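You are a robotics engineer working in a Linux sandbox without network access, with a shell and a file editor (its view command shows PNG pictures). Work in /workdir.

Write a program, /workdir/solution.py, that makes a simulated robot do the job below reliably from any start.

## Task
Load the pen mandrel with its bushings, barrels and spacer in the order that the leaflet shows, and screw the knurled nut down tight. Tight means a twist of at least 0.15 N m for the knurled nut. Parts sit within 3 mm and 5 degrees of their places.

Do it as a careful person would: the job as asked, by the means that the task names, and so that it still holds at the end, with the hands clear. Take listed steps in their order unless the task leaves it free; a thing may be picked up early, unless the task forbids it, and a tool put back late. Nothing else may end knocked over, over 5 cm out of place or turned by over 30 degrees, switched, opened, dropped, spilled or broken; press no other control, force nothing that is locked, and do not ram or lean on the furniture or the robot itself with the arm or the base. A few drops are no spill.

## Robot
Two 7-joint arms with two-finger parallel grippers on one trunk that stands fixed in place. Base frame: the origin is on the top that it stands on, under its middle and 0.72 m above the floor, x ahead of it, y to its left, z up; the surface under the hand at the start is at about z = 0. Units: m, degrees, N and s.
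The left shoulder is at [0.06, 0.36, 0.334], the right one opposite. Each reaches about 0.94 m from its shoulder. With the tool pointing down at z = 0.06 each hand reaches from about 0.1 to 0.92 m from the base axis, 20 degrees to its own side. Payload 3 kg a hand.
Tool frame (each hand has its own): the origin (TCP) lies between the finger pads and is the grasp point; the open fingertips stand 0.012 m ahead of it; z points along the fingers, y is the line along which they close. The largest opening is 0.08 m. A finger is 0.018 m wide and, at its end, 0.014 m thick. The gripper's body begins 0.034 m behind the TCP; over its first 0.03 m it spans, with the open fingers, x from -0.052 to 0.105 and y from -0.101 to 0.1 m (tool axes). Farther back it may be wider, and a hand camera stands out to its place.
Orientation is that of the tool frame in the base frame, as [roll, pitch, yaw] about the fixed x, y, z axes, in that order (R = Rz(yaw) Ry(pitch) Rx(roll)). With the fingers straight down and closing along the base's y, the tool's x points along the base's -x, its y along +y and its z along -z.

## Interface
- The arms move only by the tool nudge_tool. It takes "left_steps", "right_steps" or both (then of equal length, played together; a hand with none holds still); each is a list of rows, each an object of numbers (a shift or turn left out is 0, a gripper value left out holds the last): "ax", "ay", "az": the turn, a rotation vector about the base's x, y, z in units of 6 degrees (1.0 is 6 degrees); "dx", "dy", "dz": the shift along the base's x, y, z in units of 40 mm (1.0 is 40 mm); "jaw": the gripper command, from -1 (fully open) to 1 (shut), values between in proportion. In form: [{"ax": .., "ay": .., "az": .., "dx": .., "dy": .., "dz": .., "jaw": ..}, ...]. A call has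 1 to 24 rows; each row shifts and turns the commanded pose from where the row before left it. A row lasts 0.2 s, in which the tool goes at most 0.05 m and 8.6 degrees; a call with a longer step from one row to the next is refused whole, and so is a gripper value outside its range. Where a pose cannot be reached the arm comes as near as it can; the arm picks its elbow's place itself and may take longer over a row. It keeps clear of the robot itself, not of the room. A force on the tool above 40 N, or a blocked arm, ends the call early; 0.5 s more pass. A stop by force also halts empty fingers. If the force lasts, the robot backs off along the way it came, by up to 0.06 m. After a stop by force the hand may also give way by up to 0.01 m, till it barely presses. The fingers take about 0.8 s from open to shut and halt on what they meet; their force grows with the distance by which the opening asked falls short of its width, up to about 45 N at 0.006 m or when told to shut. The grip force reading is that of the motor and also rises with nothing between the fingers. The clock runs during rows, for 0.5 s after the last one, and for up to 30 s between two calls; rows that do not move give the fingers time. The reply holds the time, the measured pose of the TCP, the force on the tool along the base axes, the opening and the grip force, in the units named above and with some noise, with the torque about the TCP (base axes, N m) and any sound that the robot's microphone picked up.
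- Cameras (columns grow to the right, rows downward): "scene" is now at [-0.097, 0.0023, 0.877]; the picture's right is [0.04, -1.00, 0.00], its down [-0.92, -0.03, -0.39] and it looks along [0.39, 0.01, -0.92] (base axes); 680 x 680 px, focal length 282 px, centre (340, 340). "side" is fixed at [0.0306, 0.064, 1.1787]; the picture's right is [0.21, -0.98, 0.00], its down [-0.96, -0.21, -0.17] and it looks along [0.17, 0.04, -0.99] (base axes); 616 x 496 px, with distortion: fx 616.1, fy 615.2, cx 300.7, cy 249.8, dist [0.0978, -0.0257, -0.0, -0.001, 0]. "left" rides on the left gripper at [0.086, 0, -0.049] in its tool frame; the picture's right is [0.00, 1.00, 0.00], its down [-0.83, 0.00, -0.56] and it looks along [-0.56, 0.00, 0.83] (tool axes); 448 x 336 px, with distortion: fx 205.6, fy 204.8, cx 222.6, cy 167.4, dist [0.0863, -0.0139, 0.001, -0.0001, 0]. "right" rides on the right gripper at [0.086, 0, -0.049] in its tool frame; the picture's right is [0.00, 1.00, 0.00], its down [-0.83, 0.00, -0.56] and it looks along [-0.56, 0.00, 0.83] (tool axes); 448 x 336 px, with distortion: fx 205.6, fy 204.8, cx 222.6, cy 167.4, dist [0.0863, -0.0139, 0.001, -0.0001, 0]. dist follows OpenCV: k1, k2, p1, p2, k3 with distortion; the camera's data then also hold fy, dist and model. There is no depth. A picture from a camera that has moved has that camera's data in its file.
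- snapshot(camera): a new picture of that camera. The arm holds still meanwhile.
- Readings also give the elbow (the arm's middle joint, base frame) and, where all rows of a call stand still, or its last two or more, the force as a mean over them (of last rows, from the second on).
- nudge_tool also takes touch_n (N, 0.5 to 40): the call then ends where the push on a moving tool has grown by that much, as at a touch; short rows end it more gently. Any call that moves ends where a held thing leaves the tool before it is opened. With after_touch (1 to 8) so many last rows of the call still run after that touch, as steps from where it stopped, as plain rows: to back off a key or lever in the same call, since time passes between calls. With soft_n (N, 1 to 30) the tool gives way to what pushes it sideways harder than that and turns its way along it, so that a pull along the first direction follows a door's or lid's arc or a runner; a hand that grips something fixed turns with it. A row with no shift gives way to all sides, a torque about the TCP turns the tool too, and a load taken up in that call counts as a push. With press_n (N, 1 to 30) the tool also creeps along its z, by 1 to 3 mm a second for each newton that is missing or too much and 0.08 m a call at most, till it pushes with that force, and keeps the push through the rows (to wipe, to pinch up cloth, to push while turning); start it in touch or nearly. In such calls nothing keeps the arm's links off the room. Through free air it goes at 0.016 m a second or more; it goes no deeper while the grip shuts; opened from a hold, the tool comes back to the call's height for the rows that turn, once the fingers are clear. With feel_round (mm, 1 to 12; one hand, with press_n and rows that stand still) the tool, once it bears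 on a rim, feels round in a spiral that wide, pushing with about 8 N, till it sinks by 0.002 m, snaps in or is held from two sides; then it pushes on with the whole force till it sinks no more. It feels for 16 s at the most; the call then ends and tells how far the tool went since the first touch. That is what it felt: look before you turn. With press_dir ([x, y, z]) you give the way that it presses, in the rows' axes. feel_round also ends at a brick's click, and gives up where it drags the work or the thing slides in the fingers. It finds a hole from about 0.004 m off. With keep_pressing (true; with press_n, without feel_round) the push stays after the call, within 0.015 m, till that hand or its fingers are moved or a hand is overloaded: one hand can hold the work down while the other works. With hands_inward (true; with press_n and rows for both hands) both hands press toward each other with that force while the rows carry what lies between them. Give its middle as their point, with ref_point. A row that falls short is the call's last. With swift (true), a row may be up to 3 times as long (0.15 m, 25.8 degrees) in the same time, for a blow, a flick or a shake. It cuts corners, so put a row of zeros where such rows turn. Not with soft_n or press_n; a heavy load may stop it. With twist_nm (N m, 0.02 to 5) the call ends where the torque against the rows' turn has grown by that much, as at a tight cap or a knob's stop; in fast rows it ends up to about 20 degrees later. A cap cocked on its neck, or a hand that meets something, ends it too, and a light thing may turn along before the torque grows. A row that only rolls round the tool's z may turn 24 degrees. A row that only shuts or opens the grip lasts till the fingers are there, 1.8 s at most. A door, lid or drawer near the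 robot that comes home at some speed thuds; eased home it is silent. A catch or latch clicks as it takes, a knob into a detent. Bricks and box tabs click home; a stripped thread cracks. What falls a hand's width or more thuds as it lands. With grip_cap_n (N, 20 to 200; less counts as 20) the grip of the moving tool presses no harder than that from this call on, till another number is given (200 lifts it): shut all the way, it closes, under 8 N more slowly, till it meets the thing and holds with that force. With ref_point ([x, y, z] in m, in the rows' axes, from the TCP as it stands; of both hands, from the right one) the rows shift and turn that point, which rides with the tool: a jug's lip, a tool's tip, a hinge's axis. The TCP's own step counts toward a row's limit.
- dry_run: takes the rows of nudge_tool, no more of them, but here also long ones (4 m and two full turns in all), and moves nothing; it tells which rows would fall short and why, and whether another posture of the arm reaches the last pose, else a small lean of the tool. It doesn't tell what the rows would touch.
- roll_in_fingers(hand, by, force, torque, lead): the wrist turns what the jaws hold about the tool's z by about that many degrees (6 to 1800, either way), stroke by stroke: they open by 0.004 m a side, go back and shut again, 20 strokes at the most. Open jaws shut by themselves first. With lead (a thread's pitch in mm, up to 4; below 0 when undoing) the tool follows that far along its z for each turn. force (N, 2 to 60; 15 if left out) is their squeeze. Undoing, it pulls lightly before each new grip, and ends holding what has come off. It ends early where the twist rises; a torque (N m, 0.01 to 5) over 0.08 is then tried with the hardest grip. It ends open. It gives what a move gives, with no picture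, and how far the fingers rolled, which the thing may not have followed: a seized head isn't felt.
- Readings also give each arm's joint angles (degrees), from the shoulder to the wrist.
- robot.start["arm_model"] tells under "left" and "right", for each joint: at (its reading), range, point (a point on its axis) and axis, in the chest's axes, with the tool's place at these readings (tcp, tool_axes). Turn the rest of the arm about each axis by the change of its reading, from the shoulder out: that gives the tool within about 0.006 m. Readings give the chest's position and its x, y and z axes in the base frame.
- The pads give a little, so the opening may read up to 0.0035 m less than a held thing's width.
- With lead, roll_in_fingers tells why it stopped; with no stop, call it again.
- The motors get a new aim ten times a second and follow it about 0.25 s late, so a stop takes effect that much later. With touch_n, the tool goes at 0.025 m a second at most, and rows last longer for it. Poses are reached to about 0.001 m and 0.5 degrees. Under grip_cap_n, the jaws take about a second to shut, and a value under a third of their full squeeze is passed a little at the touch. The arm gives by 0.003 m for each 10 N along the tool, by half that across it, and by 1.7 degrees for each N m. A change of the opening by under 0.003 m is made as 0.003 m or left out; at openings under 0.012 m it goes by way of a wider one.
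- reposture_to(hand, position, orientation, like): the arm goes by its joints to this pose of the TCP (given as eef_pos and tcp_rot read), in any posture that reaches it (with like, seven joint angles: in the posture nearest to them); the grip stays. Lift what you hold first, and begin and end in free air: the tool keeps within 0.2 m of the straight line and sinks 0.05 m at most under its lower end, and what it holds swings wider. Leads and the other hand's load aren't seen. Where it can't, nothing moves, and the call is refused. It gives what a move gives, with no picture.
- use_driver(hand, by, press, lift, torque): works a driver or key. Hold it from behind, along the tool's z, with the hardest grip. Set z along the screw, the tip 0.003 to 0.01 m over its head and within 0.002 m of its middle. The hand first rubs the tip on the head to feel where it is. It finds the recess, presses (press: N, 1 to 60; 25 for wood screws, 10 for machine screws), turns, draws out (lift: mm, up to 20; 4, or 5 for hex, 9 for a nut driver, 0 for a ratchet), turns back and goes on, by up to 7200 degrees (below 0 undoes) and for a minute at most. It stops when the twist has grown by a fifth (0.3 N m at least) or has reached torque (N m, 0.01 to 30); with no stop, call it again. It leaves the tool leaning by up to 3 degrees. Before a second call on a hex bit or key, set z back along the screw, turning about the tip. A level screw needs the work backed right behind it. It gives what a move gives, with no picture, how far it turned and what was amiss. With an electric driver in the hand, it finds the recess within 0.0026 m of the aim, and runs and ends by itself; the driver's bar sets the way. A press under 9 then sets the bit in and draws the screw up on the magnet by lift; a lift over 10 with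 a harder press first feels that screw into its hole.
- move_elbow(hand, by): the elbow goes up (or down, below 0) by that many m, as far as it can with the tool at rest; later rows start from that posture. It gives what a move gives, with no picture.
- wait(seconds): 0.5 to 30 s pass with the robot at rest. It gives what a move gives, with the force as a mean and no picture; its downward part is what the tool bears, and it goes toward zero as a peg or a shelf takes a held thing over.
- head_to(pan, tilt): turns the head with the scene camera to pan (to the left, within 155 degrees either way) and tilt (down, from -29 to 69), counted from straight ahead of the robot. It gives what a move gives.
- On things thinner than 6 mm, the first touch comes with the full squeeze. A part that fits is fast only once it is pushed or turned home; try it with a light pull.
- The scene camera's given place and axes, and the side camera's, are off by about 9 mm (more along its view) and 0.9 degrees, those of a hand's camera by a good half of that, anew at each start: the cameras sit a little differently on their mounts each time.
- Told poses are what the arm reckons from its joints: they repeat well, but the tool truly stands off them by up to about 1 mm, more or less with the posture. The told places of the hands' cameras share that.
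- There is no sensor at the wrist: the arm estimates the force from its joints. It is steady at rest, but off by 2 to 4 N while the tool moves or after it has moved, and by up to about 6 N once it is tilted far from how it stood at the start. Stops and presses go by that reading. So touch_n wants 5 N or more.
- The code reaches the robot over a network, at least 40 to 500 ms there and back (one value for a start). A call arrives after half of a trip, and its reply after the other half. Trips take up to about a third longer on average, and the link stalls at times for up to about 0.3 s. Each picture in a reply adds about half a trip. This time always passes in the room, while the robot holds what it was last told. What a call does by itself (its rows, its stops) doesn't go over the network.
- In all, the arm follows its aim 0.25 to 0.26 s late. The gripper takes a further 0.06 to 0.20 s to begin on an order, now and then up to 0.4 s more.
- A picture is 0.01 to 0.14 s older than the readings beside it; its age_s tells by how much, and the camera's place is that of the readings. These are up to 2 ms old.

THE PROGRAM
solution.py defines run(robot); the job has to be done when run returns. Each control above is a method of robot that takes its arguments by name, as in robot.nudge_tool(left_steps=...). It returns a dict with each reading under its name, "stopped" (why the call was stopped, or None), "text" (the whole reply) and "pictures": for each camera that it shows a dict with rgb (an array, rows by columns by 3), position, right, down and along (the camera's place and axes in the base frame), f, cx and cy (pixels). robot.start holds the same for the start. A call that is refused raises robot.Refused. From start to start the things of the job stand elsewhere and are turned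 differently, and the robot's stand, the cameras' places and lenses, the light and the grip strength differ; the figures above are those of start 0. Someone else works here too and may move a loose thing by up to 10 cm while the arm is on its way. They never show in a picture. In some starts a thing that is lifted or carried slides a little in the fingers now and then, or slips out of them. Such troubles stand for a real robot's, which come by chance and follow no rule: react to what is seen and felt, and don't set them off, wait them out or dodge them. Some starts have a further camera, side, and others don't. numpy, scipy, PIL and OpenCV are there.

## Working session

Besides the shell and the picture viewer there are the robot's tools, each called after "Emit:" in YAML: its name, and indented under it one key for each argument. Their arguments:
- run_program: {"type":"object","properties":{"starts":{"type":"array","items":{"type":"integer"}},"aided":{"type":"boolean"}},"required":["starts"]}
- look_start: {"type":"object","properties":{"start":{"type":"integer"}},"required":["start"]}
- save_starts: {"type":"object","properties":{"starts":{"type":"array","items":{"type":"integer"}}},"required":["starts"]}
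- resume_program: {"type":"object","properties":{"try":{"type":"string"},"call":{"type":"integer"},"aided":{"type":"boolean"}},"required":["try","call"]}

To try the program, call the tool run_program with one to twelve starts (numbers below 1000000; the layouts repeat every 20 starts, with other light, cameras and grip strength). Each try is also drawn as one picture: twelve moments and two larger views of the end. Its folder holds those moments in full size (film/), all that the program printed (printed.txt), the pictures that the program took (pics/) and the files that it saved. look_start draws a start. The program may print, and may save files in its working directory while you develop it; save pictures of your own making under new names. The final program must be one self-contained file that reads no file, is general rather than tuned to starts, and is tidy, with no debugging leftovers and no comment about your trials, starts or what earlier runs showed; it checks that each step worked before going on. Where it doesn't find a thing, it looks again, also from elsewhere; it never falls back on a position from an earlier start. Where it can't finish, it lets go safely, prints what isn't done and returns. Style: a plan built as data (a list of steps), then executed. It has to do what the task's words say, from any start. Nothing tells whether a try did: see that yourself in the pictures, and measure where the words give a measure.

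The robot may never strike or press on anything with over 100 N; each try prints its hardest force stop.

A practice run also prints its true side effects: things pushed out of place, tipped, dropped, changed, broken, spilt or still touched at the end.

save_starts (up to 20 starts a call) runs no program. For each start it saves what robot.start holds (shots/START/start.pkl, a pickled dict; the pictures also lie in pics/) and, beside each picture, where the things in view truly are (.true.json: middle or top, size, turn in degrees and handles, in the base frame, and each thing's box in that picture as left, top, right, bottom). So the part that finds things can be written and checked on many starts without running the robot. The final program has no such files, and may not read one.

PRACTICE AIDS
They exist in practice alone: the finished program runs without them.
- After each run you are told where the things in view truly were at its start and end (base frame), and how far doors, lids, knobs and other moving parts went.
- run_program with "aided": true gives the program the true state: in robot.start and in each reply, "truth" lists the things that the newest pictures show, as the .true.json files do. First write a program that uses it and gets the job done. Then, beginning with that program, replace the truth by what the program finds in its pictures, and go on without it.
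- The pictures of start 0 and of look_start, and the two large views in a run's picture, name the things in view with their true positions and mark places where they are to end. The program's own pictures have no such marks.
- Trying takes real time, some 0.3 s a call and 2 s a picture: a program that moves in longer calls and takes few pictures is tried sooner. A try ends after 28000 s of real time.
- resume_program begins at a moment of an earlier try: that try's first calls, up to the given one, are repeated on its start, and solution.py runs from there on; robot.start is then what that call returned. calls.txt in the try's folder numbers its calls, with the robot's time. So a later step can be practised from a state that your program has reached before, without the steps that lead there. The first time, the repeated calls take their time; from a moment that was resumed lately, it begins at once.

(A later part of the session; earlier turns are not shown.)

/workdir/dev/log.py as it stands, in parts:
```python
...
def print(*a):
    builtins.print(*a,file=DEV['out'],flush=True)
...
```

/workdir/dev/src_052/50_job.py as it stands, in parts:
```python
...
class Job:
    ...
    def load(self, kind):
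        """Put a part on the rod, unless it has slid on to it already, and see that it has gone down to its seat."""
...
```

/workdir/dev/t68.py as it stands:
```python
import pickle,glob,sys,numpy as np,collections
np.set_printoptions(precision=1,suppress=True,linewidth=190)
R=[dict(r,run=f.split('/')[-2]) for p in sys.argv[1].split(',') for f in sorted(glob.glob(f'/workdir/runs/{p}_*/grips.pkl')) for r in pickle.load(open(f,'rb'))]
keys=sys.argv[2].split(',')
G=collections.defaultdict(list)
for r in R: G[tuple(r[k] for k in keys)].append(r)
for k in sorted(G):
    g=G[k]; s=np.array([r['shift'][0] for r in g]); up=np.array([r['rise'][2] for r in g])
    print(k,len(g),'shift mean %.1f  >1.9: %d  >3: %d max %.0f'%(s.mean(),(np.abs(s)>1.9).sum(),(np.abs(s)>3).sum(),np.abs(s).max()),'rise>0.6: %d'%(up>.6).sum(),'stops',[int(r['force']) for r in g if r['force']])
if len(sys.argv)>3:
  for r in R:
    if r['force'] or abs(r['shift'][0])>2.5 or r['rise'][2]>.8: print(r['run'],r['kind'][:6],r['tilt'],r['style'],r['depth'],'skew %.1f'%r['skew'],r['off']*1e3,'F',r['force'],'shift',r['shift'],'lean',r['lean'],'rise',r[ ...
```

```bash
cd /workdir/dev; python t68.py 056 style,big; python t68.py 056 tilt,depth; python t68.py 056 style x | sed 's/056_start//' | cut -c1-200; python - <<'E'
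import pickle,glob,numpy as np
R=[r for f in glob.glob('/workdir/runs/056_*/grips.pkl') for r in pickle.load(open(f,'rb'))]
for s in ('fine','fine6','rows6'): print(s,np.mean([r['took'] for r in R if r['style']==s]),[r['ws'] for r in R if r['style']==s][:2])
E
grep -h -v "^{" /workdir/runs/056_*/log.txt | cut -c1-200
```

```text
('fine', 0) 223 shift mean -0.1  >1.9: 1  >3: 1 max 4 rise>0.6: 6 stops []
('fine', 12) 117 shift mean -0.0  >1.9: 20  >3: 5 max 6 rise>0.6: 0 stops []
('fine', 22) 110 shift mean -0.2  >1.9: 42  >3: 18 max 9 rise>0.6: 6 stops []
('fine6', 0) 262 shift mean -0.0  >1.9: 0  >3: 0 max 1 rise>0.6: 7 stops [40, 51]
('fine6', 12) 112 shift mean -0.2  >1.9: 11  >3: 2 max 6 rise>0.6: 6 stops [40]
('fine6', 22) 118 shift mean -0.1  >1.9: 51  >3: 21 max 10 rise>0.6: 7 stops []
('rows6', 0) 232 shift mean 0.0  >1.9: 1  >3: 0 max 2 rise>0.6: 1 stops []
('rows6', 12) 126 shift mean 0.4  >1.9: 17  >3: 5 max 6 rise>0.6: 0 stops []
('rows6', 22) 119 shift mean -0.5  >1.9: 45  >3: 19 max 12 rise>0.6: 1 stops []
(-30, 0.008) 240 shift mean 0.4  >1.9: 32  >3: 17 max 9 rise>0.6: 6 stops []
(-30, 0.013) 125 shift mean 0.4  >1.9: 18  >3: 5 max 5 rise>0.6: 3 stops [40]
(0, 0.008) 229 shift mean -0.1  >1.9: 29  >3: 8 max 10 rise>0.6: 5 stops [51]
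(0, 0.013) 112 shift mean -0.3  >1.9: 14  >3: 6 max 7 rise>0.6: 1 stops []
(20, 0.008) 273 shift mean -0.2  >1.9: 39  >3: 10 max 6 rise>0.6: 8 stops []
(20, 0.013) 125 shift mean -0.0  >1.9: 11  >3: 6 max 12 rise>0.6: 4 stops [40]
(50, 0.008) 210 shift mean -0.3  >1.9: 28  >3: 12 max 6 rise>0.6: 5 stops []
(50, 0.013) 105 shift mean -0.6  >1.9: 17  >3: 7 max 6 rise>0.6: 2 stops []
('fine',) 450 shift mean -0.1  >1.9: 63  >3: 24 max 9 rise>0.6: 12 stops []
('fine6',) 492 shift mean -0.1  >1.9: 62  >3: 23 max 10 rise>0.6: 20 stops [40, 51, 40]
('rows6',) 477 shift mean -0.0  >1.9: 63  >3: 24 max 12 rise>0.6: 2 stops []
201 long w -30 fine 0.008 skew 22.2 [-0.7  0.3  0.3] F 0 shift [3.2 2.4 0. ] lean 0 rise [ 0.   0.  -0.1] [-0.1, -0.1, -0.1, -0.1] [] 0.0209
201 long w -30 fine 0.013 skew 23.1 [-1.   1.6  0.4] F 0 shift [3.2 3.1 0. ] lean 0 rise [0. 0. 0.] [0.0, 0.0, 0.0, 0.0] [] 0.0209
201 long w -30 rows6 0.008 skew 13.2 [-0.8 -0.9  0. ] F 0 shift [3.2 0.  0. ] lean 0 rise [-0.1  0.  -0.1] [-0.1] [] 0.0209
201 long w -30 fine6 0.013 skew 20.5 [0.6 2.6 0.5] F 0 shift [-2.8  2.2  0. ] lean 0 rise [ 0.   0.  -0.1] [0.0, 0.0, 0.0, -0.1, -0.1, -0.1] [] 0.0209
201 long w -30 fine 0.013 skew -19.8 [0.6 0.6 0.8] F 0 shift [1. 1. 0.] lean 0 rise [0.2 0.1 1.1] [1.2, 1.1, 1.1, 1.1] [] 0.0209
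201 short  20 rows6 0.008 skew -23.3 [0.2 1.3 0.4] F 0 shift [-3.2  2.6  0. ] lean 0 rise [ 0.   0.  -0.2] [-0.2] [] 0.0211
201 short  20 rows6 0.008 skew 12.4 [ 0.3  0.3 -1.1] F 0 shift [2.7 0.7 0. ] lean 0 rise [ 0.  -0.1 -0.1] [-0.1] [] 0.0209
201 short  20 rows6 0.008 skew -12.8 [ 0.4 -0.7  0.4] F 0 shift [ 2.6 -1.1  0. ] lean 0 rise [-0.1  0.1 -0.1] [-0.1] [] 0.0209
201 short  20 rows6 0.008 skew -22.7 [-0.5 -0.5 -0.5] F 0 shift [ 2.6 -1.7  0. ] lean 0 rise [0.  0.1 0. ] [0.0] [] 0.0209
201 short  0 fine6 0.008 skew -24.8 [-1.5 -1.4 -0. ] F 0 shift [ 8.2 -4.2  0. ] lean 0 rise [0. 0. 0.] [0.0, 0.0, 0.0, 0.0, 0.0, 0.0] [] 0.0209
201 short  0 fine6 0.008 skew -4.3 [ 0.3  0.6 -0.7] F 0 shift [0.5 1.3 0. ] lean 0 rise [0.1 0.  0.8] [0.8, 0.8, 0.8, 0.8, 0.8, 0.8] [] 0.0209
201 short  0 fine6 0.008 skew -20.2 [0.6 0.9 0.3] F 0 shift [4.5 0.3 0. ] lean 0 rise [0.1 0.  0.4] [-0.1, 0.7, 0.6, 0.6, 0.4, 0.4] [] 0.0209
201 short  0 fine6 0.008 skew 21.9 [-0.5 -1.8 -0.1] F 0 shift [-4.1 -1.8  0. ] lean 0 rise [0.1 0.1 0. ] [0.0, 0.0, 0.0, 0.0, 0.0, 0.0] [] 0.0209
212 long w 0 fine6 0.013 skew 22.3 [ 0.8 -0.3  0.6] F 0 shift [-4.7 -2.7  0. ] lean 0 rise [ 0.   0.  -0.1] [0.0, 0.0, -0.1, -0.1, -0.1, -0.1] [] 0.021
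212 long w 0 fine 0.013 skew -23.4 [ 0.7 -0.2  0.3] F 0 shift [-3.3  1.5  0. ] lean 0 rise [ 0.  -0.1 -0.1] [0.0, -0.1, -0.1, -0.1] [] 0.021
212 long w 0 rows6 0.013 skew -22.2 [-0.8 -0.   1.5] F 0 shift [ 4.  -2.1  0. ] lean 0 rise [0.1 0.1 0.1] [0.1] [] 0.021
212 long w 0 fine 0.013 skew -22.8 [-0.  -1.7  0.1] F 0 shift [-3.6 -0.3  0. ] lean 0 rise [ 0.   0.  -0.1] [0.0, -0.1, -0.1, -0.1] [] 0.021
212 long w 0 fine6 0.013 skew -12.5 [0.4 1.  0.8] F 0 shift [-0.6  0.8  0. ] lean 0 rise [0.2 0.1 1.2] [0.0, 0.0, 0.0, 0.0, 1.2, 1.2] [] 0.021
212 short  -30 fine 0.008 skew 0.2 [ 0.5 -1.8  0.9] F 0 shift [-0.2 -1.4  0. ] lean 0 rise [-0.1  0.1  0.9] [-0.1, -0.1, 1.0, 0.9] [] 0.021
212 short  -30 rows6 0.008 skew -21.7 [ 0.4  0.3 -0.3] F 0 shift [ 2.8 -0.2  0. ] lean 0 rise [0.1 0.1 0. ] [0.0] [] 0.021
212 short  -30 fine 0.008 skew 21.7 [-0.7 -0.4 -0.9] F 0 shift [6.  2.2 0. ] lean 0 rise [ 0.1 -0.1 -0.1] [-0.1, -0.1, -0.1, -0.1] [] 0.021
212 short  -30 rows6 0.008 skew 23.0 [ 0.7 -1.8  0.2] F 0 shift [ 3.1 -0.7  0. ] lean 0 rise [ 0.1  0.  -0.1] [-0.1] [] 0.021
212 short  -30 fine 0.008 skew -11.2 [-1.1  1.8 -0.4] F 0 shift [3.8 1.5 0. ] lean 0 rise [ 0.  -0.1 -0.1] [-0.1, -0.1, -0.1, -0.1] [] 0.021
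212 short  -30 fine6 0.013 skew 11.7 [ 0.5 -0.1  0.5] F 0 shift [1.4 0.  0. ] lean 0 rise [-0.2  0.   1. ] [-0.1, 1.1, 1.0, 1.0, 1.0, 1.0] [] 0.021
212 short  -30 rows6 0.008 skew 22.8 [0.  0.7 1.1] F 0 shift [4.7 2.6 0. ] lean 0 rise [ 0.   0.  -0.1] [-0.1] [] 0.021
212 short  -30 fine 0.008 skew -21.0 [ 0.5 -0.8 -0.8] F 0 shift [ 8.6 -3.4  0. ] lean 0 rise [ 0.   0.  -0.1] [0.0, -0.1, -0.1, -0.1] [] 0.021
212 short  20 fine6 0.008 skew -9.8 [0.5 0.4 0.1] F 0 shift [-3.4  1.2  0. ] lean 0 rise [ 0.  -0.1 -0.2] [-0.1, -0.2, -0.2, -0.2, -0.2, -0.2] [] 0.021
212 short  20 rows6 0.008 skew -23.4 [ 0.1 -0.4  0.1] F 0 shift [-5.5  1.9  0. ] lean 0 rise [0.  0.1 0. ] [0.0] [] 0.021
212 short  20 fine 0.008 skew 1.9 [-0.2  1.1 -0.2] F 0 shift [-3.6  0.3  0. ] lean 0 rise [0.2 0.5 0.5] [-0.1, -0.1, 0.5, 0.5] [] 0.021
212 short  20 fine 0.013 skew -22.0 [-1.9 -0.6  0.1] F 0 shift [ 2.7 -1.7  0. ] lean 0 rise [-0.1  0.   0. ] [0.0, 0.0, 0.0, 0.0] [] 0.021
212 short  50 fine 0.013 skew -23.2 [0.5 0.7 0.3] F 0 shift [-6.2  3.3  0. ] lean 0 rise [-0.1  0.  -0.2] [-0.1, -0.1, -0.1, -0.2] [] 0.021
212 short  50 fine 0.013 skew 23.0 [0.6 1.3 0.7] F 0 shift [-3.1 -0.7  0. ] lean 0 rise [-0.1  0.   0.7] [-0.1, -0.1, 0.8, 0.7] [] 0.021
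212 short  50 rows6 0.008 skew 20.5 [-0.1 -0.2  0.4] F 0 shift [-6.5 -2.9  0. ] lean 0 rise [ 0.   0.  -0.1] [-0.1] [] 0.021
213 short  20 fine6 0.008 skew -22.9 [0.3 1.9 0.8] F 0 shift [0.1 1.4 0. ] lean 0 rise [-0.1  0.2  0.8] [0.0, 0.0, -0.1, -0.1, -0.1, 0.8] [] 0.0211
213 short  20 fine6 0.008 skew -21.8 [ 0.2 -1.4 -0.2] F 0 shift [-2.8 -0.4  0. ] lean 0 rise [ 0.   0.  -0.2] [-0.1, -0.2, -0.2, -0.2, -0.2, -0.2] [] 0.0211
213 short  20 fine6 0.008 skew 23.9 [ 1.1 -1.2 -0.5] F 0 shift [ 4.5 -0.   0. ] lean 0 rise [0.  0.  0.8] [0.0, -0.1, 1.0, 0.8, 0.8, 0.8] [3] 0.0211
213 short  20 fine6 0.013 skew 23.9 [-0.5  1.2  0.1] F 0 shift [3.5 2.8 0. ] lean 0 rise [-0.1  0.  -0.2] [-0.1, -0.1, -0.2, -0.2, -0.2, -0.2] [] 0.0211
213 long w -30 fine6 0.013 skew 21.7 [-0.5 -2.1  0.7] F 0 shift [ 3.6 -0.5  0. ] lean 0 rise [ 0.   0.1 -0.1] [0.0, -0.1, -0.1, -0.1, -0.1, -0.1] [] 0.0211
213 long w -30 fine6 0.008 skew -0.2 [1.2 0.1 0. ] F 0 shift [0. 0. 0.] lean 0 rise [0.2 0.  0.8] [-0.1, -0.2, -0.2, -0.3, 0.8, 0.8] [] 0.0211
213 long w -30 rows6 0.008 skew -21.0 [0.2 0.7 0.3] F 0 shift [ 4.2 -0.2  0. ] lean 0 rise [0.1 0.1 0.1] [0.1] [] 0.0211
213 long w -30 rows6 0.008 skew -12.5 [-0.   0.9  0.3] F 0 shift [6.4 0.  0. ] lean 0 rise [ 0.   0.1 -0.1] [-0.1] [] 0.0211
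213 long w -30 rows6 0.008 skew -12.7 [-0.5  0.  -0.4] F 0 shift [ 2.8 -0.2  0. ] lean 0 rise [ 0.  -0.1 -0.4] [-0.4] [] 0.0211
213 long w 50 fine6 0.008 skew -11.5 [-1.3 -0.3  0.4] F 0 shift [-6.4  0.5  0. ] lean 0 rise [ 0.   0.  -0.2] [-0.1, -0.1, -0.2, -0.2, -0.2, -0.2] [] 0.0211
213 long w 50 fine 0.008 skew 11.1 [ 2.1  1.4 -0.8] F 0 shift [-5.   0.4  0. ] lean 0 rise [ 0.  -0.1  0.5] [0.5, 0.5, 0.5, 0.5] [] 0.0211
213 long w 50 fine 0.008 skew 21.0 [-0.5  0.3 -0.4] F 0 shift [-2.8 -0.4  0. ] lean 0 rise [ 0.1 -0.1 -0.1] [-0.1, -0.1, -0.1, -0.1] [] 0.0211
213 long w 50 fine 0.008 skew -12.8 [ 1.  -1.5 -0.4] F 0 shift [ 3.3 -2.5  0. ] lean 0 rise [ 0.  -0.1 -0.1] [-0.1, -0.1, -0.1, -0.1] [] 0.0211
213 long w 50 rows6 0.008 skew -21.2 [-1.1  1.2  0.9] F 0 shift [-4.   2.1  0. ] lean 0 rise [-0.7  0.  -0.3] [-0.3] [] 0.0211
213 long w 50 rows6 0.013 skew -11.7 [ 1.1  1.2 -0.4] F 0 shift [-4.7  1.6  0. ] lean 0 rise [-0.1  0.   0. ] [0.0] [] 0.0211
213 short  0 rows6 0.008 skew 23.5 [-0.3 -0.7  0.8] F 0 shift [-2.6 -1.   0. ] lean 0 rise [-0.1  0.  -0.2] [-0.2] [] 0.0211
213 short  0 rows6 0.008 skew 19.6 [-0.1 -1.3  0.2] F 0 shift [-3.3 -1.4  0. ] lean 0 rise [ 0.   0.  -0.1] [-0.1] [] 0.0211
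213 short  0 fine 0.013 skew -23.8 [ 0.4 -1.6  0.2] F 0 shift [-7.4  3.2  0. ] lean 0 rise [ 0.3 -0.1  0.4] [-0.1, 0.4, 0.4, 0.4] [] 0.0211
215 long w 50 fine6 0.008 skew -21.7 [0.4 0.4 0.8] F 0 shift [-2.7  0.7  0. ] lean 0 rise [-1.1  0.  -0.5] [0.0, -0.1, -0.1, -0.5, -0.5, -0.5] [] 0.021
215 long w 50 fine6 0.008 skew -20.7 [-0.5  0.9 -0.5] F 0 shift [-3.   1.9  0. ] lean 0 rise [ 0.   0.1 -0.2] [-0.1, -0.1, -0.2, -0.2, -0.2, -0.2] [] 0.021
215 short  0 fine6 0.008 skew -24.2 [-1.1  1.9 -1.2] F 0 shift [3.  0.4 0. ] lean 0 rise [ 0.  -0.1 -0.4] [-0.2, -0.2, -0.3, -0.3, -0.4, -0.4] [] 0.021
215 short  0 fine6 0.008 skew -2.7 [-0.8 -0.   0.3] F 0 shift [1.  0.2 0. ] lean 0 rise [-0.2 -0.2  0.9] [0.0, 0.9, 0.9, 0.9, 0.9, 0.9] [] 0.021
215 long w -30 fine6 0.013 skew -0.5 [-0.2 -0.2  0.3] F 40.0 shift [-0.7 -0.7  0. ] lean 0 rise [0.2 0.1 0.5] [0.0, -0.1, -0.1, -0.1, 0.5, 0.5] [4] 0.021
215 long w -30 fine 0.013 skew -20.0 [ 0.2 -0.9 -0.4] F 0 shift [ 2.6 -1.7  0. ] lean 0 rise [-0.1  0.  -0.1] [-0.1, -0.1, -0.1, -0.1] [] 0.021
215 long w -30 fine6 0.008 skew 22.8 [-0.1 -0.6 -0.4] F 0 shift [2.8 0.6 0. ] lean 0 rise [ 0.   0.2 -0.1] [0.0, -0.1, -0.1, -0.1, -0.1, -0.1] [] 0.021
215 short  20 fine 0.008 skew -10.7 [ 0.8 -0.5  0.6] F 0 shift [-2.9 -0.8  0. ] lean 0 rise [0.  0.1 0. ] [0.0, 0.0, 0.0, 0.0] [] 0.021
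215 short  20 fine 0.013 skew -22.9 [ 0.4 -1.1 -0. ] F 0 shift [-3.2 -0.   0. ] lean 0 rise [0. 0. 0.] [0.0, 0.0, 0.0, 0.0] [] 0.021
215 short  20 fine6 0.008 skew 15.1 [ 0.1 -0.1  0.4] F 0 shift [-2.5 -1.6  0. ] lean 0 rise [0.1 0.1 0.1] [-0.1, -0.1, -0.2, -0.2, 0.1, 0.1] [] 0.021
215 short  20 fine6 0.008 skew 22.1 [ 1.2 -0.8  1.3] F 0 shift [ 2.7 -0.7  0. ] lean 0 rise [ 0.  -0.2  0.2] [-0.1, 0.3, 0.2, 0.2, 0.2, 0.2] [] 0.021
215 short  20 rows6 0.013 skew -12.3 [-0.3  1.6  0.3] F 0 shift [3.  0.5 0. ] lean 0 rise [-0.1  0.1  0. ] [0.0] [] 0.021
217 long w 20 fine 0.008 skew -23.2 [-0.7  1.8 -0.3] F 0 shift [-4.1  2.8  0. ] lean 0 rise [ 0.   0.1 -0.1] [0.0, 0.0, -0.1, -0.1] [] 0.0209
217 long w 20 fine6 0.008 skew 22.7 [0.5 0.6 0.2] F 0 shift [-2.7 -0.8  0. ] lean 0 rise [ 0.  -0.1 -0.2] [0.0, -0.1, -0.1, -0.2, -0.2, -0.2] [] 0.0209
217 long w 20 rows6 0.008 skew -22.1 [ 0.6  1.5 -0.3] F 0 shift [-3.3  2.3  0. ] lean 0 rise [ 0.1 -0.1 -0.1] [-0.1] [] 0.0209
217 short  -30 rows6 0.008 skew -13.0 [ 0.4  1.8 -0.2] F 0 shift [ 3.6 -0.1  0. ] lean 0 rise [-0.1  0.1 -0.1] [-0.1] [] 0.0209
217 short  -30 rows6 0.008 skew 9.8 [0.5 1.1 0.3] F 0 shift [2.7 0.8 0. ] lean 0 rise [-0.1  0.  -0.1] [-0.1] [] 0.0209
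217 short  -30 fine6 0.008 skew -22.1 [-0.5 -0.  -0.2] F 0 shift [ 9.1 -4.6  0. ] lean 0 rise [ 0.  -0.3  0.3] [0.0, 0.0, -0.1, -0.1, 0.3, 0.3] [] 0.0209
217 short  -30 rows6 0.008 skew 20.0 [ 0.  -0.3 -0.2] F 0 shift [-2.9 -2.1  0. ] lean 0 rise [ 0.1  0.  -0.1] [-0.1] [] 0.0209
217 short  -30 rows6 0.013 skew 10.5 [-0.3 -0.1  0.2] F 0 shift [4.4 0.6 0. ] lean 0 rise [ 0.  -0.1 -0.1] [-0.1] [] 0.0209
217 long w 0 fine6 0.008 skew 1.5 [ 0.6 -0.3 -0.2] F 51.0 shift [ 0.8 -0.5  0. ] lean 0 rise [ 0.7 -1.   2.2] [0.0, -0.1, -0.1, -0.1, 2.2, 2.2] [4] 0.0205
217 long w 0 rows6 0.008 skew 21.3 [ 0.6  2.  -0.1] F 0 shift [-3.   0.5  0. ] lean 1 rise [0.1 0.  0. ] [0.0] [] 0.0209
217 long w 0 rows6 0.008 skew -11.8 [-0.7  1.2  1.3] F 0 shift [2.7 0.7 0. ] lean 0 rise [ 0.   0.  -0.1] [-0.1] [] 0.0209
217 long w 50 fine 0.008 skew 3.8 [-0.1 -2.6  0.6] F 0 shift [ 0.6 -2.8  0. ] lean 0 rise [-0.1  0.   0.9] [1.0, 0.9, 0.9, 0.9] [] 0.0209
217 long w 50 rows6 0.013 skew 21.8 [ 0.2 -1.1 -0.6] F 0 shift [-6.3 -3.4  0. ] lean 0 rise [0. 0. 0.] [0.0] [] 0.0209
217 long w 50 fine6 0.008 skew 23.4 [-0.6 -0.1 -0.2] F 0 shift [-3.6 -0.5  0. ] lean 0 rise [ 0.   0.  -0.1] [0.0, 0.0, -0.1, -0.1, -0.1, -0.1] [] 0.0209
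217 long w 50 rows6 0.008 skew 22.3 [0.  0.4 0.3] F 0 shift [-4.2 -0.8  0. ] lean 1 rise [ 0.   0.  -0.2] [-0.2] [] 0.0209
217 long w 50 rows6 0.013 skew -23.3 [ 0.4 -1.1  0.3] F 0 shift [-4.3  1.1  0. ] lean 0 rise [0.1 0.1 0. ] [0.0] [] 0.0209
217 long w 50 fine 0.013 skew 19.7 [ 0.1  1.3 -0.2] F 0 shift [-2.8  1.   0. ] lean 0 rise [0. 0. 0.] [0.0, 0.0, 0.0, 0.0] [] 0.0209
218 long w 0 fine 0.008 skew -0.5 [-0.1 -1.5 -0.1] F 0 shift [ 0.1 -1.   0. ] lean 0 rise [0.2 0.  0.8] [0.0, 0.8, 0.8, 0.8] [] 0.021
218 long w 0 fine6 0.008 skew -20.4 [ 0.5 -0.6  0.5] F 0 shift [ 2.9 -1.4  0. ] lean 0 rise [ 0.   0.  -0.2] [-0.1, -0.1, -0.2, -0.2, -0.2, -0.2] [] 0.021
218 long w 0 fine 0.008 skew 18.4 [ 0.7  0.4 -0.2] F 0 shift [-2.9 -0.7  0. ] lean 0 rise [-0.1  0.   0.3] [0.0, 0.0, 0.4, 0.3] [] 0.021
218 long w 50 rows6 0.008 skew 21.3 [-0.   0.  -0.4] F 0 shift [-2.9 -2.2  0. ] lean 0 rise [-0.3 -0.1  0. ] [0.0] [] 0.021
218 long w 50 fine6 0.013 skew -24.2 [ 0.9  0.7 -0.3] F 0 shift [-3.5  2.1  0. ] lean 0 rise [-0.1  0.1 -0.2] [-0.1, -0.1, -0.1, -0.2, -0.2, -0.2] [] 0.021
218 long w 50 fine6 0.008 skew 12.4 [-1.8  0.8 -0.3] F 0 shift [0. 1. 0.] lean 0 rise [ 0.2 -0.2  0.8] [0.0, 0.9, 0.9, 0.9, 0.8, 0.8] [] 0.021
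218 long w 50 fine 0.008 skew -11.0 [ 0.7 -0.2 -0.1] F 0 shift [-4.   0.5  0. ] lean 0 rise [0.1 0.  0. ] [-0.1, 0.0, 0.1, 0.0] [] 0.021
218 short  -30 rows6 0.008 skew 22.8 [-0.2  0.4 -0.3] F 0 shift [3.5 2.8 0. ] lean 0 rise [ 0.  -0.1 -0.1] [-0.1] [] 0.021
218 short  -30 fine 0.008 skew 26.6 [-0.9  1.4 -0.2] F 0 shift [5.2 4.3 0. ] lean 0 rise [ 0.  -0.1 -0.1] [-0.1, -0.1, -0.1, -0.1] [] 0.021
218 short  -30 fine 0.013 skew 20.6 [0.4 0.5 0.1] F 0 shift [2.6 1.1 0. ] lean 0 rise [-0.1  0.  -0.1] [0.0, -0.1, -0.1, -0.1] [] 0.021
218 short  -30 rows6 0.013 skew 20.0 [-0.7 -0.1  0.1] F 0 shift [5.4 2.3 0. ] lean 0 rise [ 0.  -0.1 -0.1] [-0.1] [] 0.021
218 long w 20 rows6 0.008 skew -19.5 [ 1.1 -0.   0.7] F 0 shift [-2.9  1.2  0. ] lean 0 rise [0.1 0.  0. ] [0.0] [] 0.021
218 long w 20 fine6 0.008 skew 22.4 [0.1 0.8 0. ] F 0 shift [-3.8 -1.7  0. ] lean 0 rise [ 0.  -0.1  0. ] [0.0, -0.1, 0.1, 0.0, 0.0, 0.0] [] 0.021
218 long w 20 fine6 0.008 skew -0.4 [-0.  -0.9 -0.4] F 0 shift [ 0.2 -1.   0. ] lean 0 rise [0.  0.  0.9] [0.0, -0.1, -0.1, -0.1, 0.9, 0.9] [] 0.021
218 long w 20 fine 0.008 skew 22.2 [ 0.4 -0.4  0.4] F 0 shift [-1.8 -1.3  0. ] lean 0 rise [-0.1  0.2  0.9] [0.0, 0.9, 0.9, 0.9] [] 0.021
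218 long w 20 fine6 0.013 skew 12.8 [-0.2  0.1  0.1] F 40.0 shift [0. 0. 0.] lean 0 rise [ 0.1  0.1 -0.4] [-0.1, -0.2, -0.2, -0.3, -0.4, -0.4] [4] 0.021
218 long w 20 fine6 0.013 skew -20.8 [-0.3  0.5  0.5] F 0 shift [-1.   0.2  0. ] lean 0 rise [-0.1 -0.2  1.1] [-0.1, -0.1, -0.2, -0.2, 1.1, 1.1] [] 0.021
218 long w 20 fine 0.008 skew 21.8 [-0.7 -0.  -0.2] F 0 shift [-3.  -0.5  0. ] lean 0 rise [ 0.   0.  -0.1] [-0.1, -0.1, -0.2, -0.1] [] 0.021
218 long w 20 fine 0.008 skew 20.0 [-1.7  1.9 -0.2] F 0 shift [-6.1 -0.3  0. ] lean 0 rise [ 0.  -0.1 -0.1] [0.0, -0.1, -0.1, -0.1] [] 0.021
219 short  20 rows6 0.013 skew 24.5 [-0.1 -1.5  0.5] F 0 shift [ 3.6 -0.2  0. ] lean 0 rise [ 0.1  0.1 -0.1] [-0.1] [] 0.0211
219 short  20 fine 0.013 skew -20.1 [-0.9  0.7  0.5] F 0 shift [-4.5  2.1  0. ] lean 0 rise [-0.1  0.  -0.1] [0.0, -0.1, -0.1, -0.1] [] 0.0211
219 short  20 fine 0.008 skew -23.9 [-0.2 -1.  -1. ] F 0 shift [ 2.6 -1.8  0. ] lean 0 rise [0.2 0.2 0.9] [0.8, 0.8, 0.9, 0.9] [0] 0.0211
219 short  20 rows6 0.013 skew -22.0 [ 0.  -0.1  0. ] F 0 shift [-3.9  2.1  0. ] lean 0 rise [ 0.   1.1 -0.1] [-0.1] [] 0.0211
219 short  20 rows6 0.008 skew -21.3 [ 0.1  1.1 -0.1] F 0 shift [-2.7  1.7  0. ] lean 0 rise [-0.1  0.1 -0.1] [-0.1] [] 0.0211
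219 short  20 fine6 0.008 skew 20.8 [1.2 1.  0.8] F 0 shift [-0.9  0.5  0. ] lean 0 rise [ 0.2 -0.3  1.1] [1.2, 1.1, 1.1, 1.1, 1.1, 1.1] [] 0.0211
219 short  20 fine 0.013 skew -20.9 [0.5 0.2 0.6] F 0 shift [-2.  1.  0.] lean 0 rise [0.  0.2 1. ] [0.0, 0.0, 1.0, 1.0] [] 0.0211
219 short  -30 fine6 0.013 skew -24.9 [0.5 0.7 0.6] F 0 shift [ 3.9 -1.2  0. ] lean 0 rise [-0.1 -0.1 -0.2] [-0.1, -0.1, -0.1, -0.2, -0.2, -0.2] [] 0.0211
219 short  -30 fine 0.008 skew -21.1 [0.2 0.9 0.8] F 0 shift [ 4.2 -1.6  0. ] lean 0 rise [ 0.1 -0.3 -0.2] [-0.2, -0.2, -0.2, -0.2] [] 0.0211
219 short  -30 rows6 0.013 skew -21.8 [ 0.7  0.7 -0.6] F 0 shift [ 2.8 -0.2  0. ] lean 0 rise [0.  0.1 0.1] [0.1] [] 0.0211
219 short  -30 fine6 0.008 skew -23.0 [0.1 1.  0. ] F 0 shift [ 3.5 -1.   0. ] lean 0 rise [-0.1  0.  -0.2] [-0.1, -0.1, -0.2, -0.2, -0.2, -0.2] [] 0.0211
219 short  0 fine 0.008 skew 11.8 [-0.1 -0.6  0.1] F 0 shift [-2.6 -1.7  0. ] lean 0 rise [-0.1  0.  -0.1] [-0.1, -0.1, -0.1, -0.1] [] 0.0211
219 short  0 fine 0.008 skew -21.6 [0.4 0.2 0.4] F 0 shift [ 2.7 -1.6  0. ] lean 0 rise [0.  0.1 0. ] [0.0, 0.0, 0.0, 0.0] [] 0.0211
219 short  0 fine6 0.008 skew 23.0 [-1.2  0.8 -1.3] F 0 shift [9.7 4.8 0. ] lean 0 rise [ 0.   0.  -0.1] [0.0, -0.1, -0.1, -0.1, -0.1, -0.1] [] 0.0211
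219 short  0 fine 0.008 skew -20.0 [-0.1 -0.3 -0.4] F 0 shift [ 2.6 -1.8  0. ] lean 0 rise [0. 0. 0.] [0.1, 0.0, 0.0, 0.0] [] 0.0211
219 short  0 fine 0.013 skew -24.6 [0.2 0.5 0.1] F 0 shift [-3.4  1.3  0. ] lean 1 rise [ 0.  -0.1  0.1] [0.0, 0.1, 0.1, 0.1] [] 0.0211
219 short  0 fine6 0.008 skew 21.9 [ 0.8 -2.2 -0.3] F 0 shift [ 3.5 -2.   0. ] lean 0 rise [ 0.1 -0.1 -0.1] [0.0, 0.0, -0.1, -0.1, -0.1, -0.1] [] 0.0211
219 short  0 fine6 0.008 skew -22.5 [-0.2 -1.7  0.4] F 0 shift [-6.4 -0.7  0. ] lean 0 rise [-0.2  0.  -0.3] [-0.1, -0.2, -0.2, -0.2, -0.3, -0.3] [] 0.0211
219 short  0 fine 0.008 skew -21.4 [-0.1  0.   0.2] F 0 shift [-4.2  1.6  0. ] lean 0 rise [-0.1  0.  -0.1] [-0.1, -0.1, -0.1, -0.1] [] 0.0211
219 short  0 rows6 0.008 skew 23.6 [-0.6  2.7 -0.3] F 0 shift [-2.6  1.4  0. ] lean 0 rise [ 0.1  0.  -0.1] [-0.1] [] 0.0211
219 long w 50 fine6 0.008 skew 0.6 [-0.4 -1.5  0.3] F 0 shift [-0.2 -1.   0. ] lean 0 rise [0.1 0.  1.1] [0.1, 1.1, 1.1, 1.1, 1.1, 1.1] [] 0.0211
219 long w 50 fine6 0.008 skew -23.8 [-1.3 -1.9  0.3] F 0 shift [-3.1 -0.5  0. ] lean 0 rise [ 0.5  0.2 -0.2] [-0.2, -0.2, -0.3, -0.3, -0.2, -0.2] [] 0.0211
219 long w 50 fine6 0.013 skew 14.5 [-1.  -0.6 -0.4] F 0 shift [-2.8 -1.   0. ] lean 0 rise [-0.2  0.  -0.2] [-0.1, -0.2, -0.2, -0.2, -0.2, -0.2] [] 0.0211
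219 long w 50 rows6 0.013 skew -23.2 [ 1.1 -2.8  0. ] F 0 shift [-3.  -0.2  0. ] lean 0 rise [ 0.1  0.1 -0.2] [-0.2] [] 0.0211
220 short  20 rows6 0.013 skew -22.4 [ 0.3 -0.6 -0.2] F 0 shift [-12.2   4.5   0. ] lean 1 rise [0.  0.1 0. ] [0.0] [] 0.0207
220 short  20 fine6 0.008 skew 23.3 [-0.3  0.3  0.3] F 0 shift [-5.8 -2.6  0. ] lean 1 rise [-0.1  0.   0. ] [-0.1, -0.1, -0.1, -0.1, 0.0, 0.0] [] 0.021
220 long w -30 fine6 0.008 skew -25.2 [ 0.5 -0.2  0.1] F 0 shift [-4.  2.  0.] lean 0 rise [0.1 0.  0. ] [-0.1, -0.1, -0.1, -0.1, 0.1, 0.0] [] 0.021
220 long w -30 rows6 0.008 skew 22.5 [1.1 1.1 0.1] F 0 shift [0.6 0.8 0. ] lean 0 rise [0.1 0.  0.9] [0.9] [] 0.021
220 long w -30 fine 0.013 skew 12.4 [-0.2 -0.5 -0.1] F 0 shift [2.8 0.2 0. ] lean 0 rise [ 0.   0.  -0.1] [0.0, -0.1, -0.1, -0.1] [] 0.021
220 long w -30 fine 0.008 skew 10.5 [-0.6 -0.9  0.4] F 0 shift [ 6.4 -0.1  0. ] lean 0 rise [-0.1  0.   0. ] [0.0, 0.0, 0.0, 0.0] [] 0.021
220 long w -30 fine 0.008 skew 0.2 [ 0.7 -1.   0.3] F 0 shift [ 0.5 -0.9  0. ] lean 0 rise [0.  0.5 0.9] [0.1, 0.0, 0.9, 0.9] [] 0.021
220 short  50 rows6 0.013 skew -22.5 [-0.8  0.5  0.6] F 0 shift [ 3.5 -1.   0. ] lean 0 rise [0. 0. 0.] [0.0] [] 0.021
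220 short  50 rows6 0.013 skew 18.8 [-0.2  2.7 -0.2] F 0 shift [-2.7  1.4  0. ] lean 0 rise [ 0.   0.2 -0.1] [-0.1] [] 0.021
220 short  50 fine 0.008 skew 22.0 [ 1.1  0.2 -0.5] F 0 shift [-3.2 -2.6  0. ] lean 0 rise [ 0.   0.  -0.1] [0.0, -0.1, -0.1, -0.1] [] 0.021
220 short  50 fine6 0.008 skew 23.1 [-0.1  1.1  0.8] F 0 shift [-5.6 -0.7  0. ] lean 0 rise [-0.1 -0.1 -0.2] [-0.1, -0.1, -0.1, -0.1, -0.1, -0.2] [2] 0.021
fine 4.89133333333333 [[0.0251, 0.0209, 0.0209, 0.0209], [0.0251, 0.0209, 0.0209, 0.0209]]
fine6 7.591056910569105 [[0.031, 0.0279, 0.0251, 0.0209, 0.0209, 0.0209], [0.031, 0.0279, 0.0251, 0.0209, 0.0209, 0.0209]]
rows6 2.267295597484274 [[0.0209], [0.0209]]
trouble the short maple barrel is not as it was last seen
stopped
```

```bash
cd /workdir/dev; cat > t69.py <<'E'
import pickle,numpy as np
R=[r for r in pickle.load(open('holdmaps.pkl','rb')) if r['kind'][:4] in('long','shor')]
def est(s,slide,shift,k,c0,span):
    d=np.arange(9); o=np.arange(-span,span+.1,1.0)
    I=(10-slide+d); J=np.round(16+2*(-shift+o)).astype(int); ok=(J>=0)&(J<33); o=o[ok]; J=J[ok]
    S=s[np.ix_(I,J)]-15e-3*d[:,None]-k*1e-3*np.abs(o)-c0*(o!=0)
    stay=S[:2,o==0].max()
    i,j=np.unravel_index(S.argmax(),S.shape)
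    return (d[i]-slide,o[j]-shift) if S.max()>stay+.1 else (-slide,-shift)
print('cases: none, +1,-1, slide3, slide6, +4,-4,+7,-7 : mean|dz|/%|dx|>1.6')
for tl,ts in (('<-15',lambda t:t<-15),('mid',lambda t:-15<=t<15),('>15',lambda t:15<=t)):
    Q=[r for r in R if ts(r['tilt'])]; print(tl,len(Q))
    for k,c0,span in ((0,0,0),(15,0,10),(10,.05,10),(10,.1,10),(5,.15,10)):
        row=[]
        for slide,shift in ((0,0),(0,1),(0,-1),(3,0),(6,0),(0,4),(0,-4),(0,7),(0,-7)):
            e=np.array([est(r['s'],slide,shift,k,c0,span) for r in Q]); row.append('%.1f/%3d'%(np.abs(e[:,0]).mean(),100*(np.abs(e[:,1])>1.6).mean()))
        print('  %2d %.2f %2d'%(k,c0,span),' '.join(row))
E
python t69.py
```

```text
cases: none, +1,-1, slide3, slide6, +4,-4,+7,-7 : mean|dz|/%|dx|>1.6
<-15 57
   0 0.00  0 0.0/  0 0.0/  0 0.0/  0 0.5/  0 0.5/  0 0.1/100 0.0/100 0.3/100 0.0/100
  15 0.00 10 0.1/ 12 0.0/  3 0.0/ 21 0.5/ 14 0.5/ 15 0.1/ 43 0.1/ 43 0.2/ 35 0.1/ 38
  10 0.05 10 0.0/ 12 0.0/  5 0.0/ 21 0.5/ 12 0.5/ 14 0.1/ 47 0.1/ 50 0.2/ 38 0.1/ 38
  10 0.10 10 0.0/ 10 0.0/  3 0.0/ 15 0.5/ 12 0.5/ 12 0.1/ 54 0.0/ 61 0.1/ 38 0.1/ 40
   5 0.15 10 0.0/  3 0.0/  3 0.0/ 14 0.5/  8 0.4/  8 0.1/ 59 0.0/ 70 0.1/ 38 0.1/ 47
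mid 150
   0 0.00  0 0.2/  0 0.0/  0 0.5/  0 0.5/  0 0.4/  0 1.5/100 3.0/100 3.0/100 2.7/100
  15 0.00 10 0.1/ 21 0.1/ 16 0.2/ 28 0.5/ 20 0.5/ 20 0.6/ 54 0.3/ 32 0.6/ 54 0.3/ 32
  10 0.05 10 0.0/ 18 0.1/ 11 0.2/ 29 0.5/ 13 0.5/ 13 0.5/ 49 0.3/ 34 0.5/ 48 0.3/ 34
  10 0.10 10 0.0/ 18 0.1/  8 0.1/ 27 0.5/  6 0.4/  6 0.6/ 51 0.3/ 34 0.5/ 48 0.3/ 34
   5 0.15 10 0.0/ 18 0.0/  6 0.1/ 28 0.5/  1 0.4/  2 0.7/ 52 0.4/ 36 0.5/ 43 0.4/ 36
>15 89
   0 0.00  0 0.1/  0 1.4/  0 0.0/  0 1.5/  0 1.3/  0 5.4/100 1.5/100 4.3/100 2.5/100
  15 0.00 10 0.3/  2 0.3/  0 0.5/  3 1.5/  2 1.2/  2 0.9/  7 0.7/  3 0.9/  7 0.7/  3
  10 0.05 10 0.2/  2 0.4/  0 0.5/  4 1.5/  2 1.2/  2 0.8/  7 0.8/  4 0.8/  7 0.8/  4
  10 0.10 10 0.3/  2 0.5/  0 0.5/  4 1.4/  1 1.2/  1 0.9/  8 0.8/  4 0.8/  7 0.8/  4
   5 0.15 10 0.2/  2 0.6/  0 0.5/  5 1.4/  2 1.2/  0 1.0/ 10 0.8/  5 0.8/  6 0.8/  5
```

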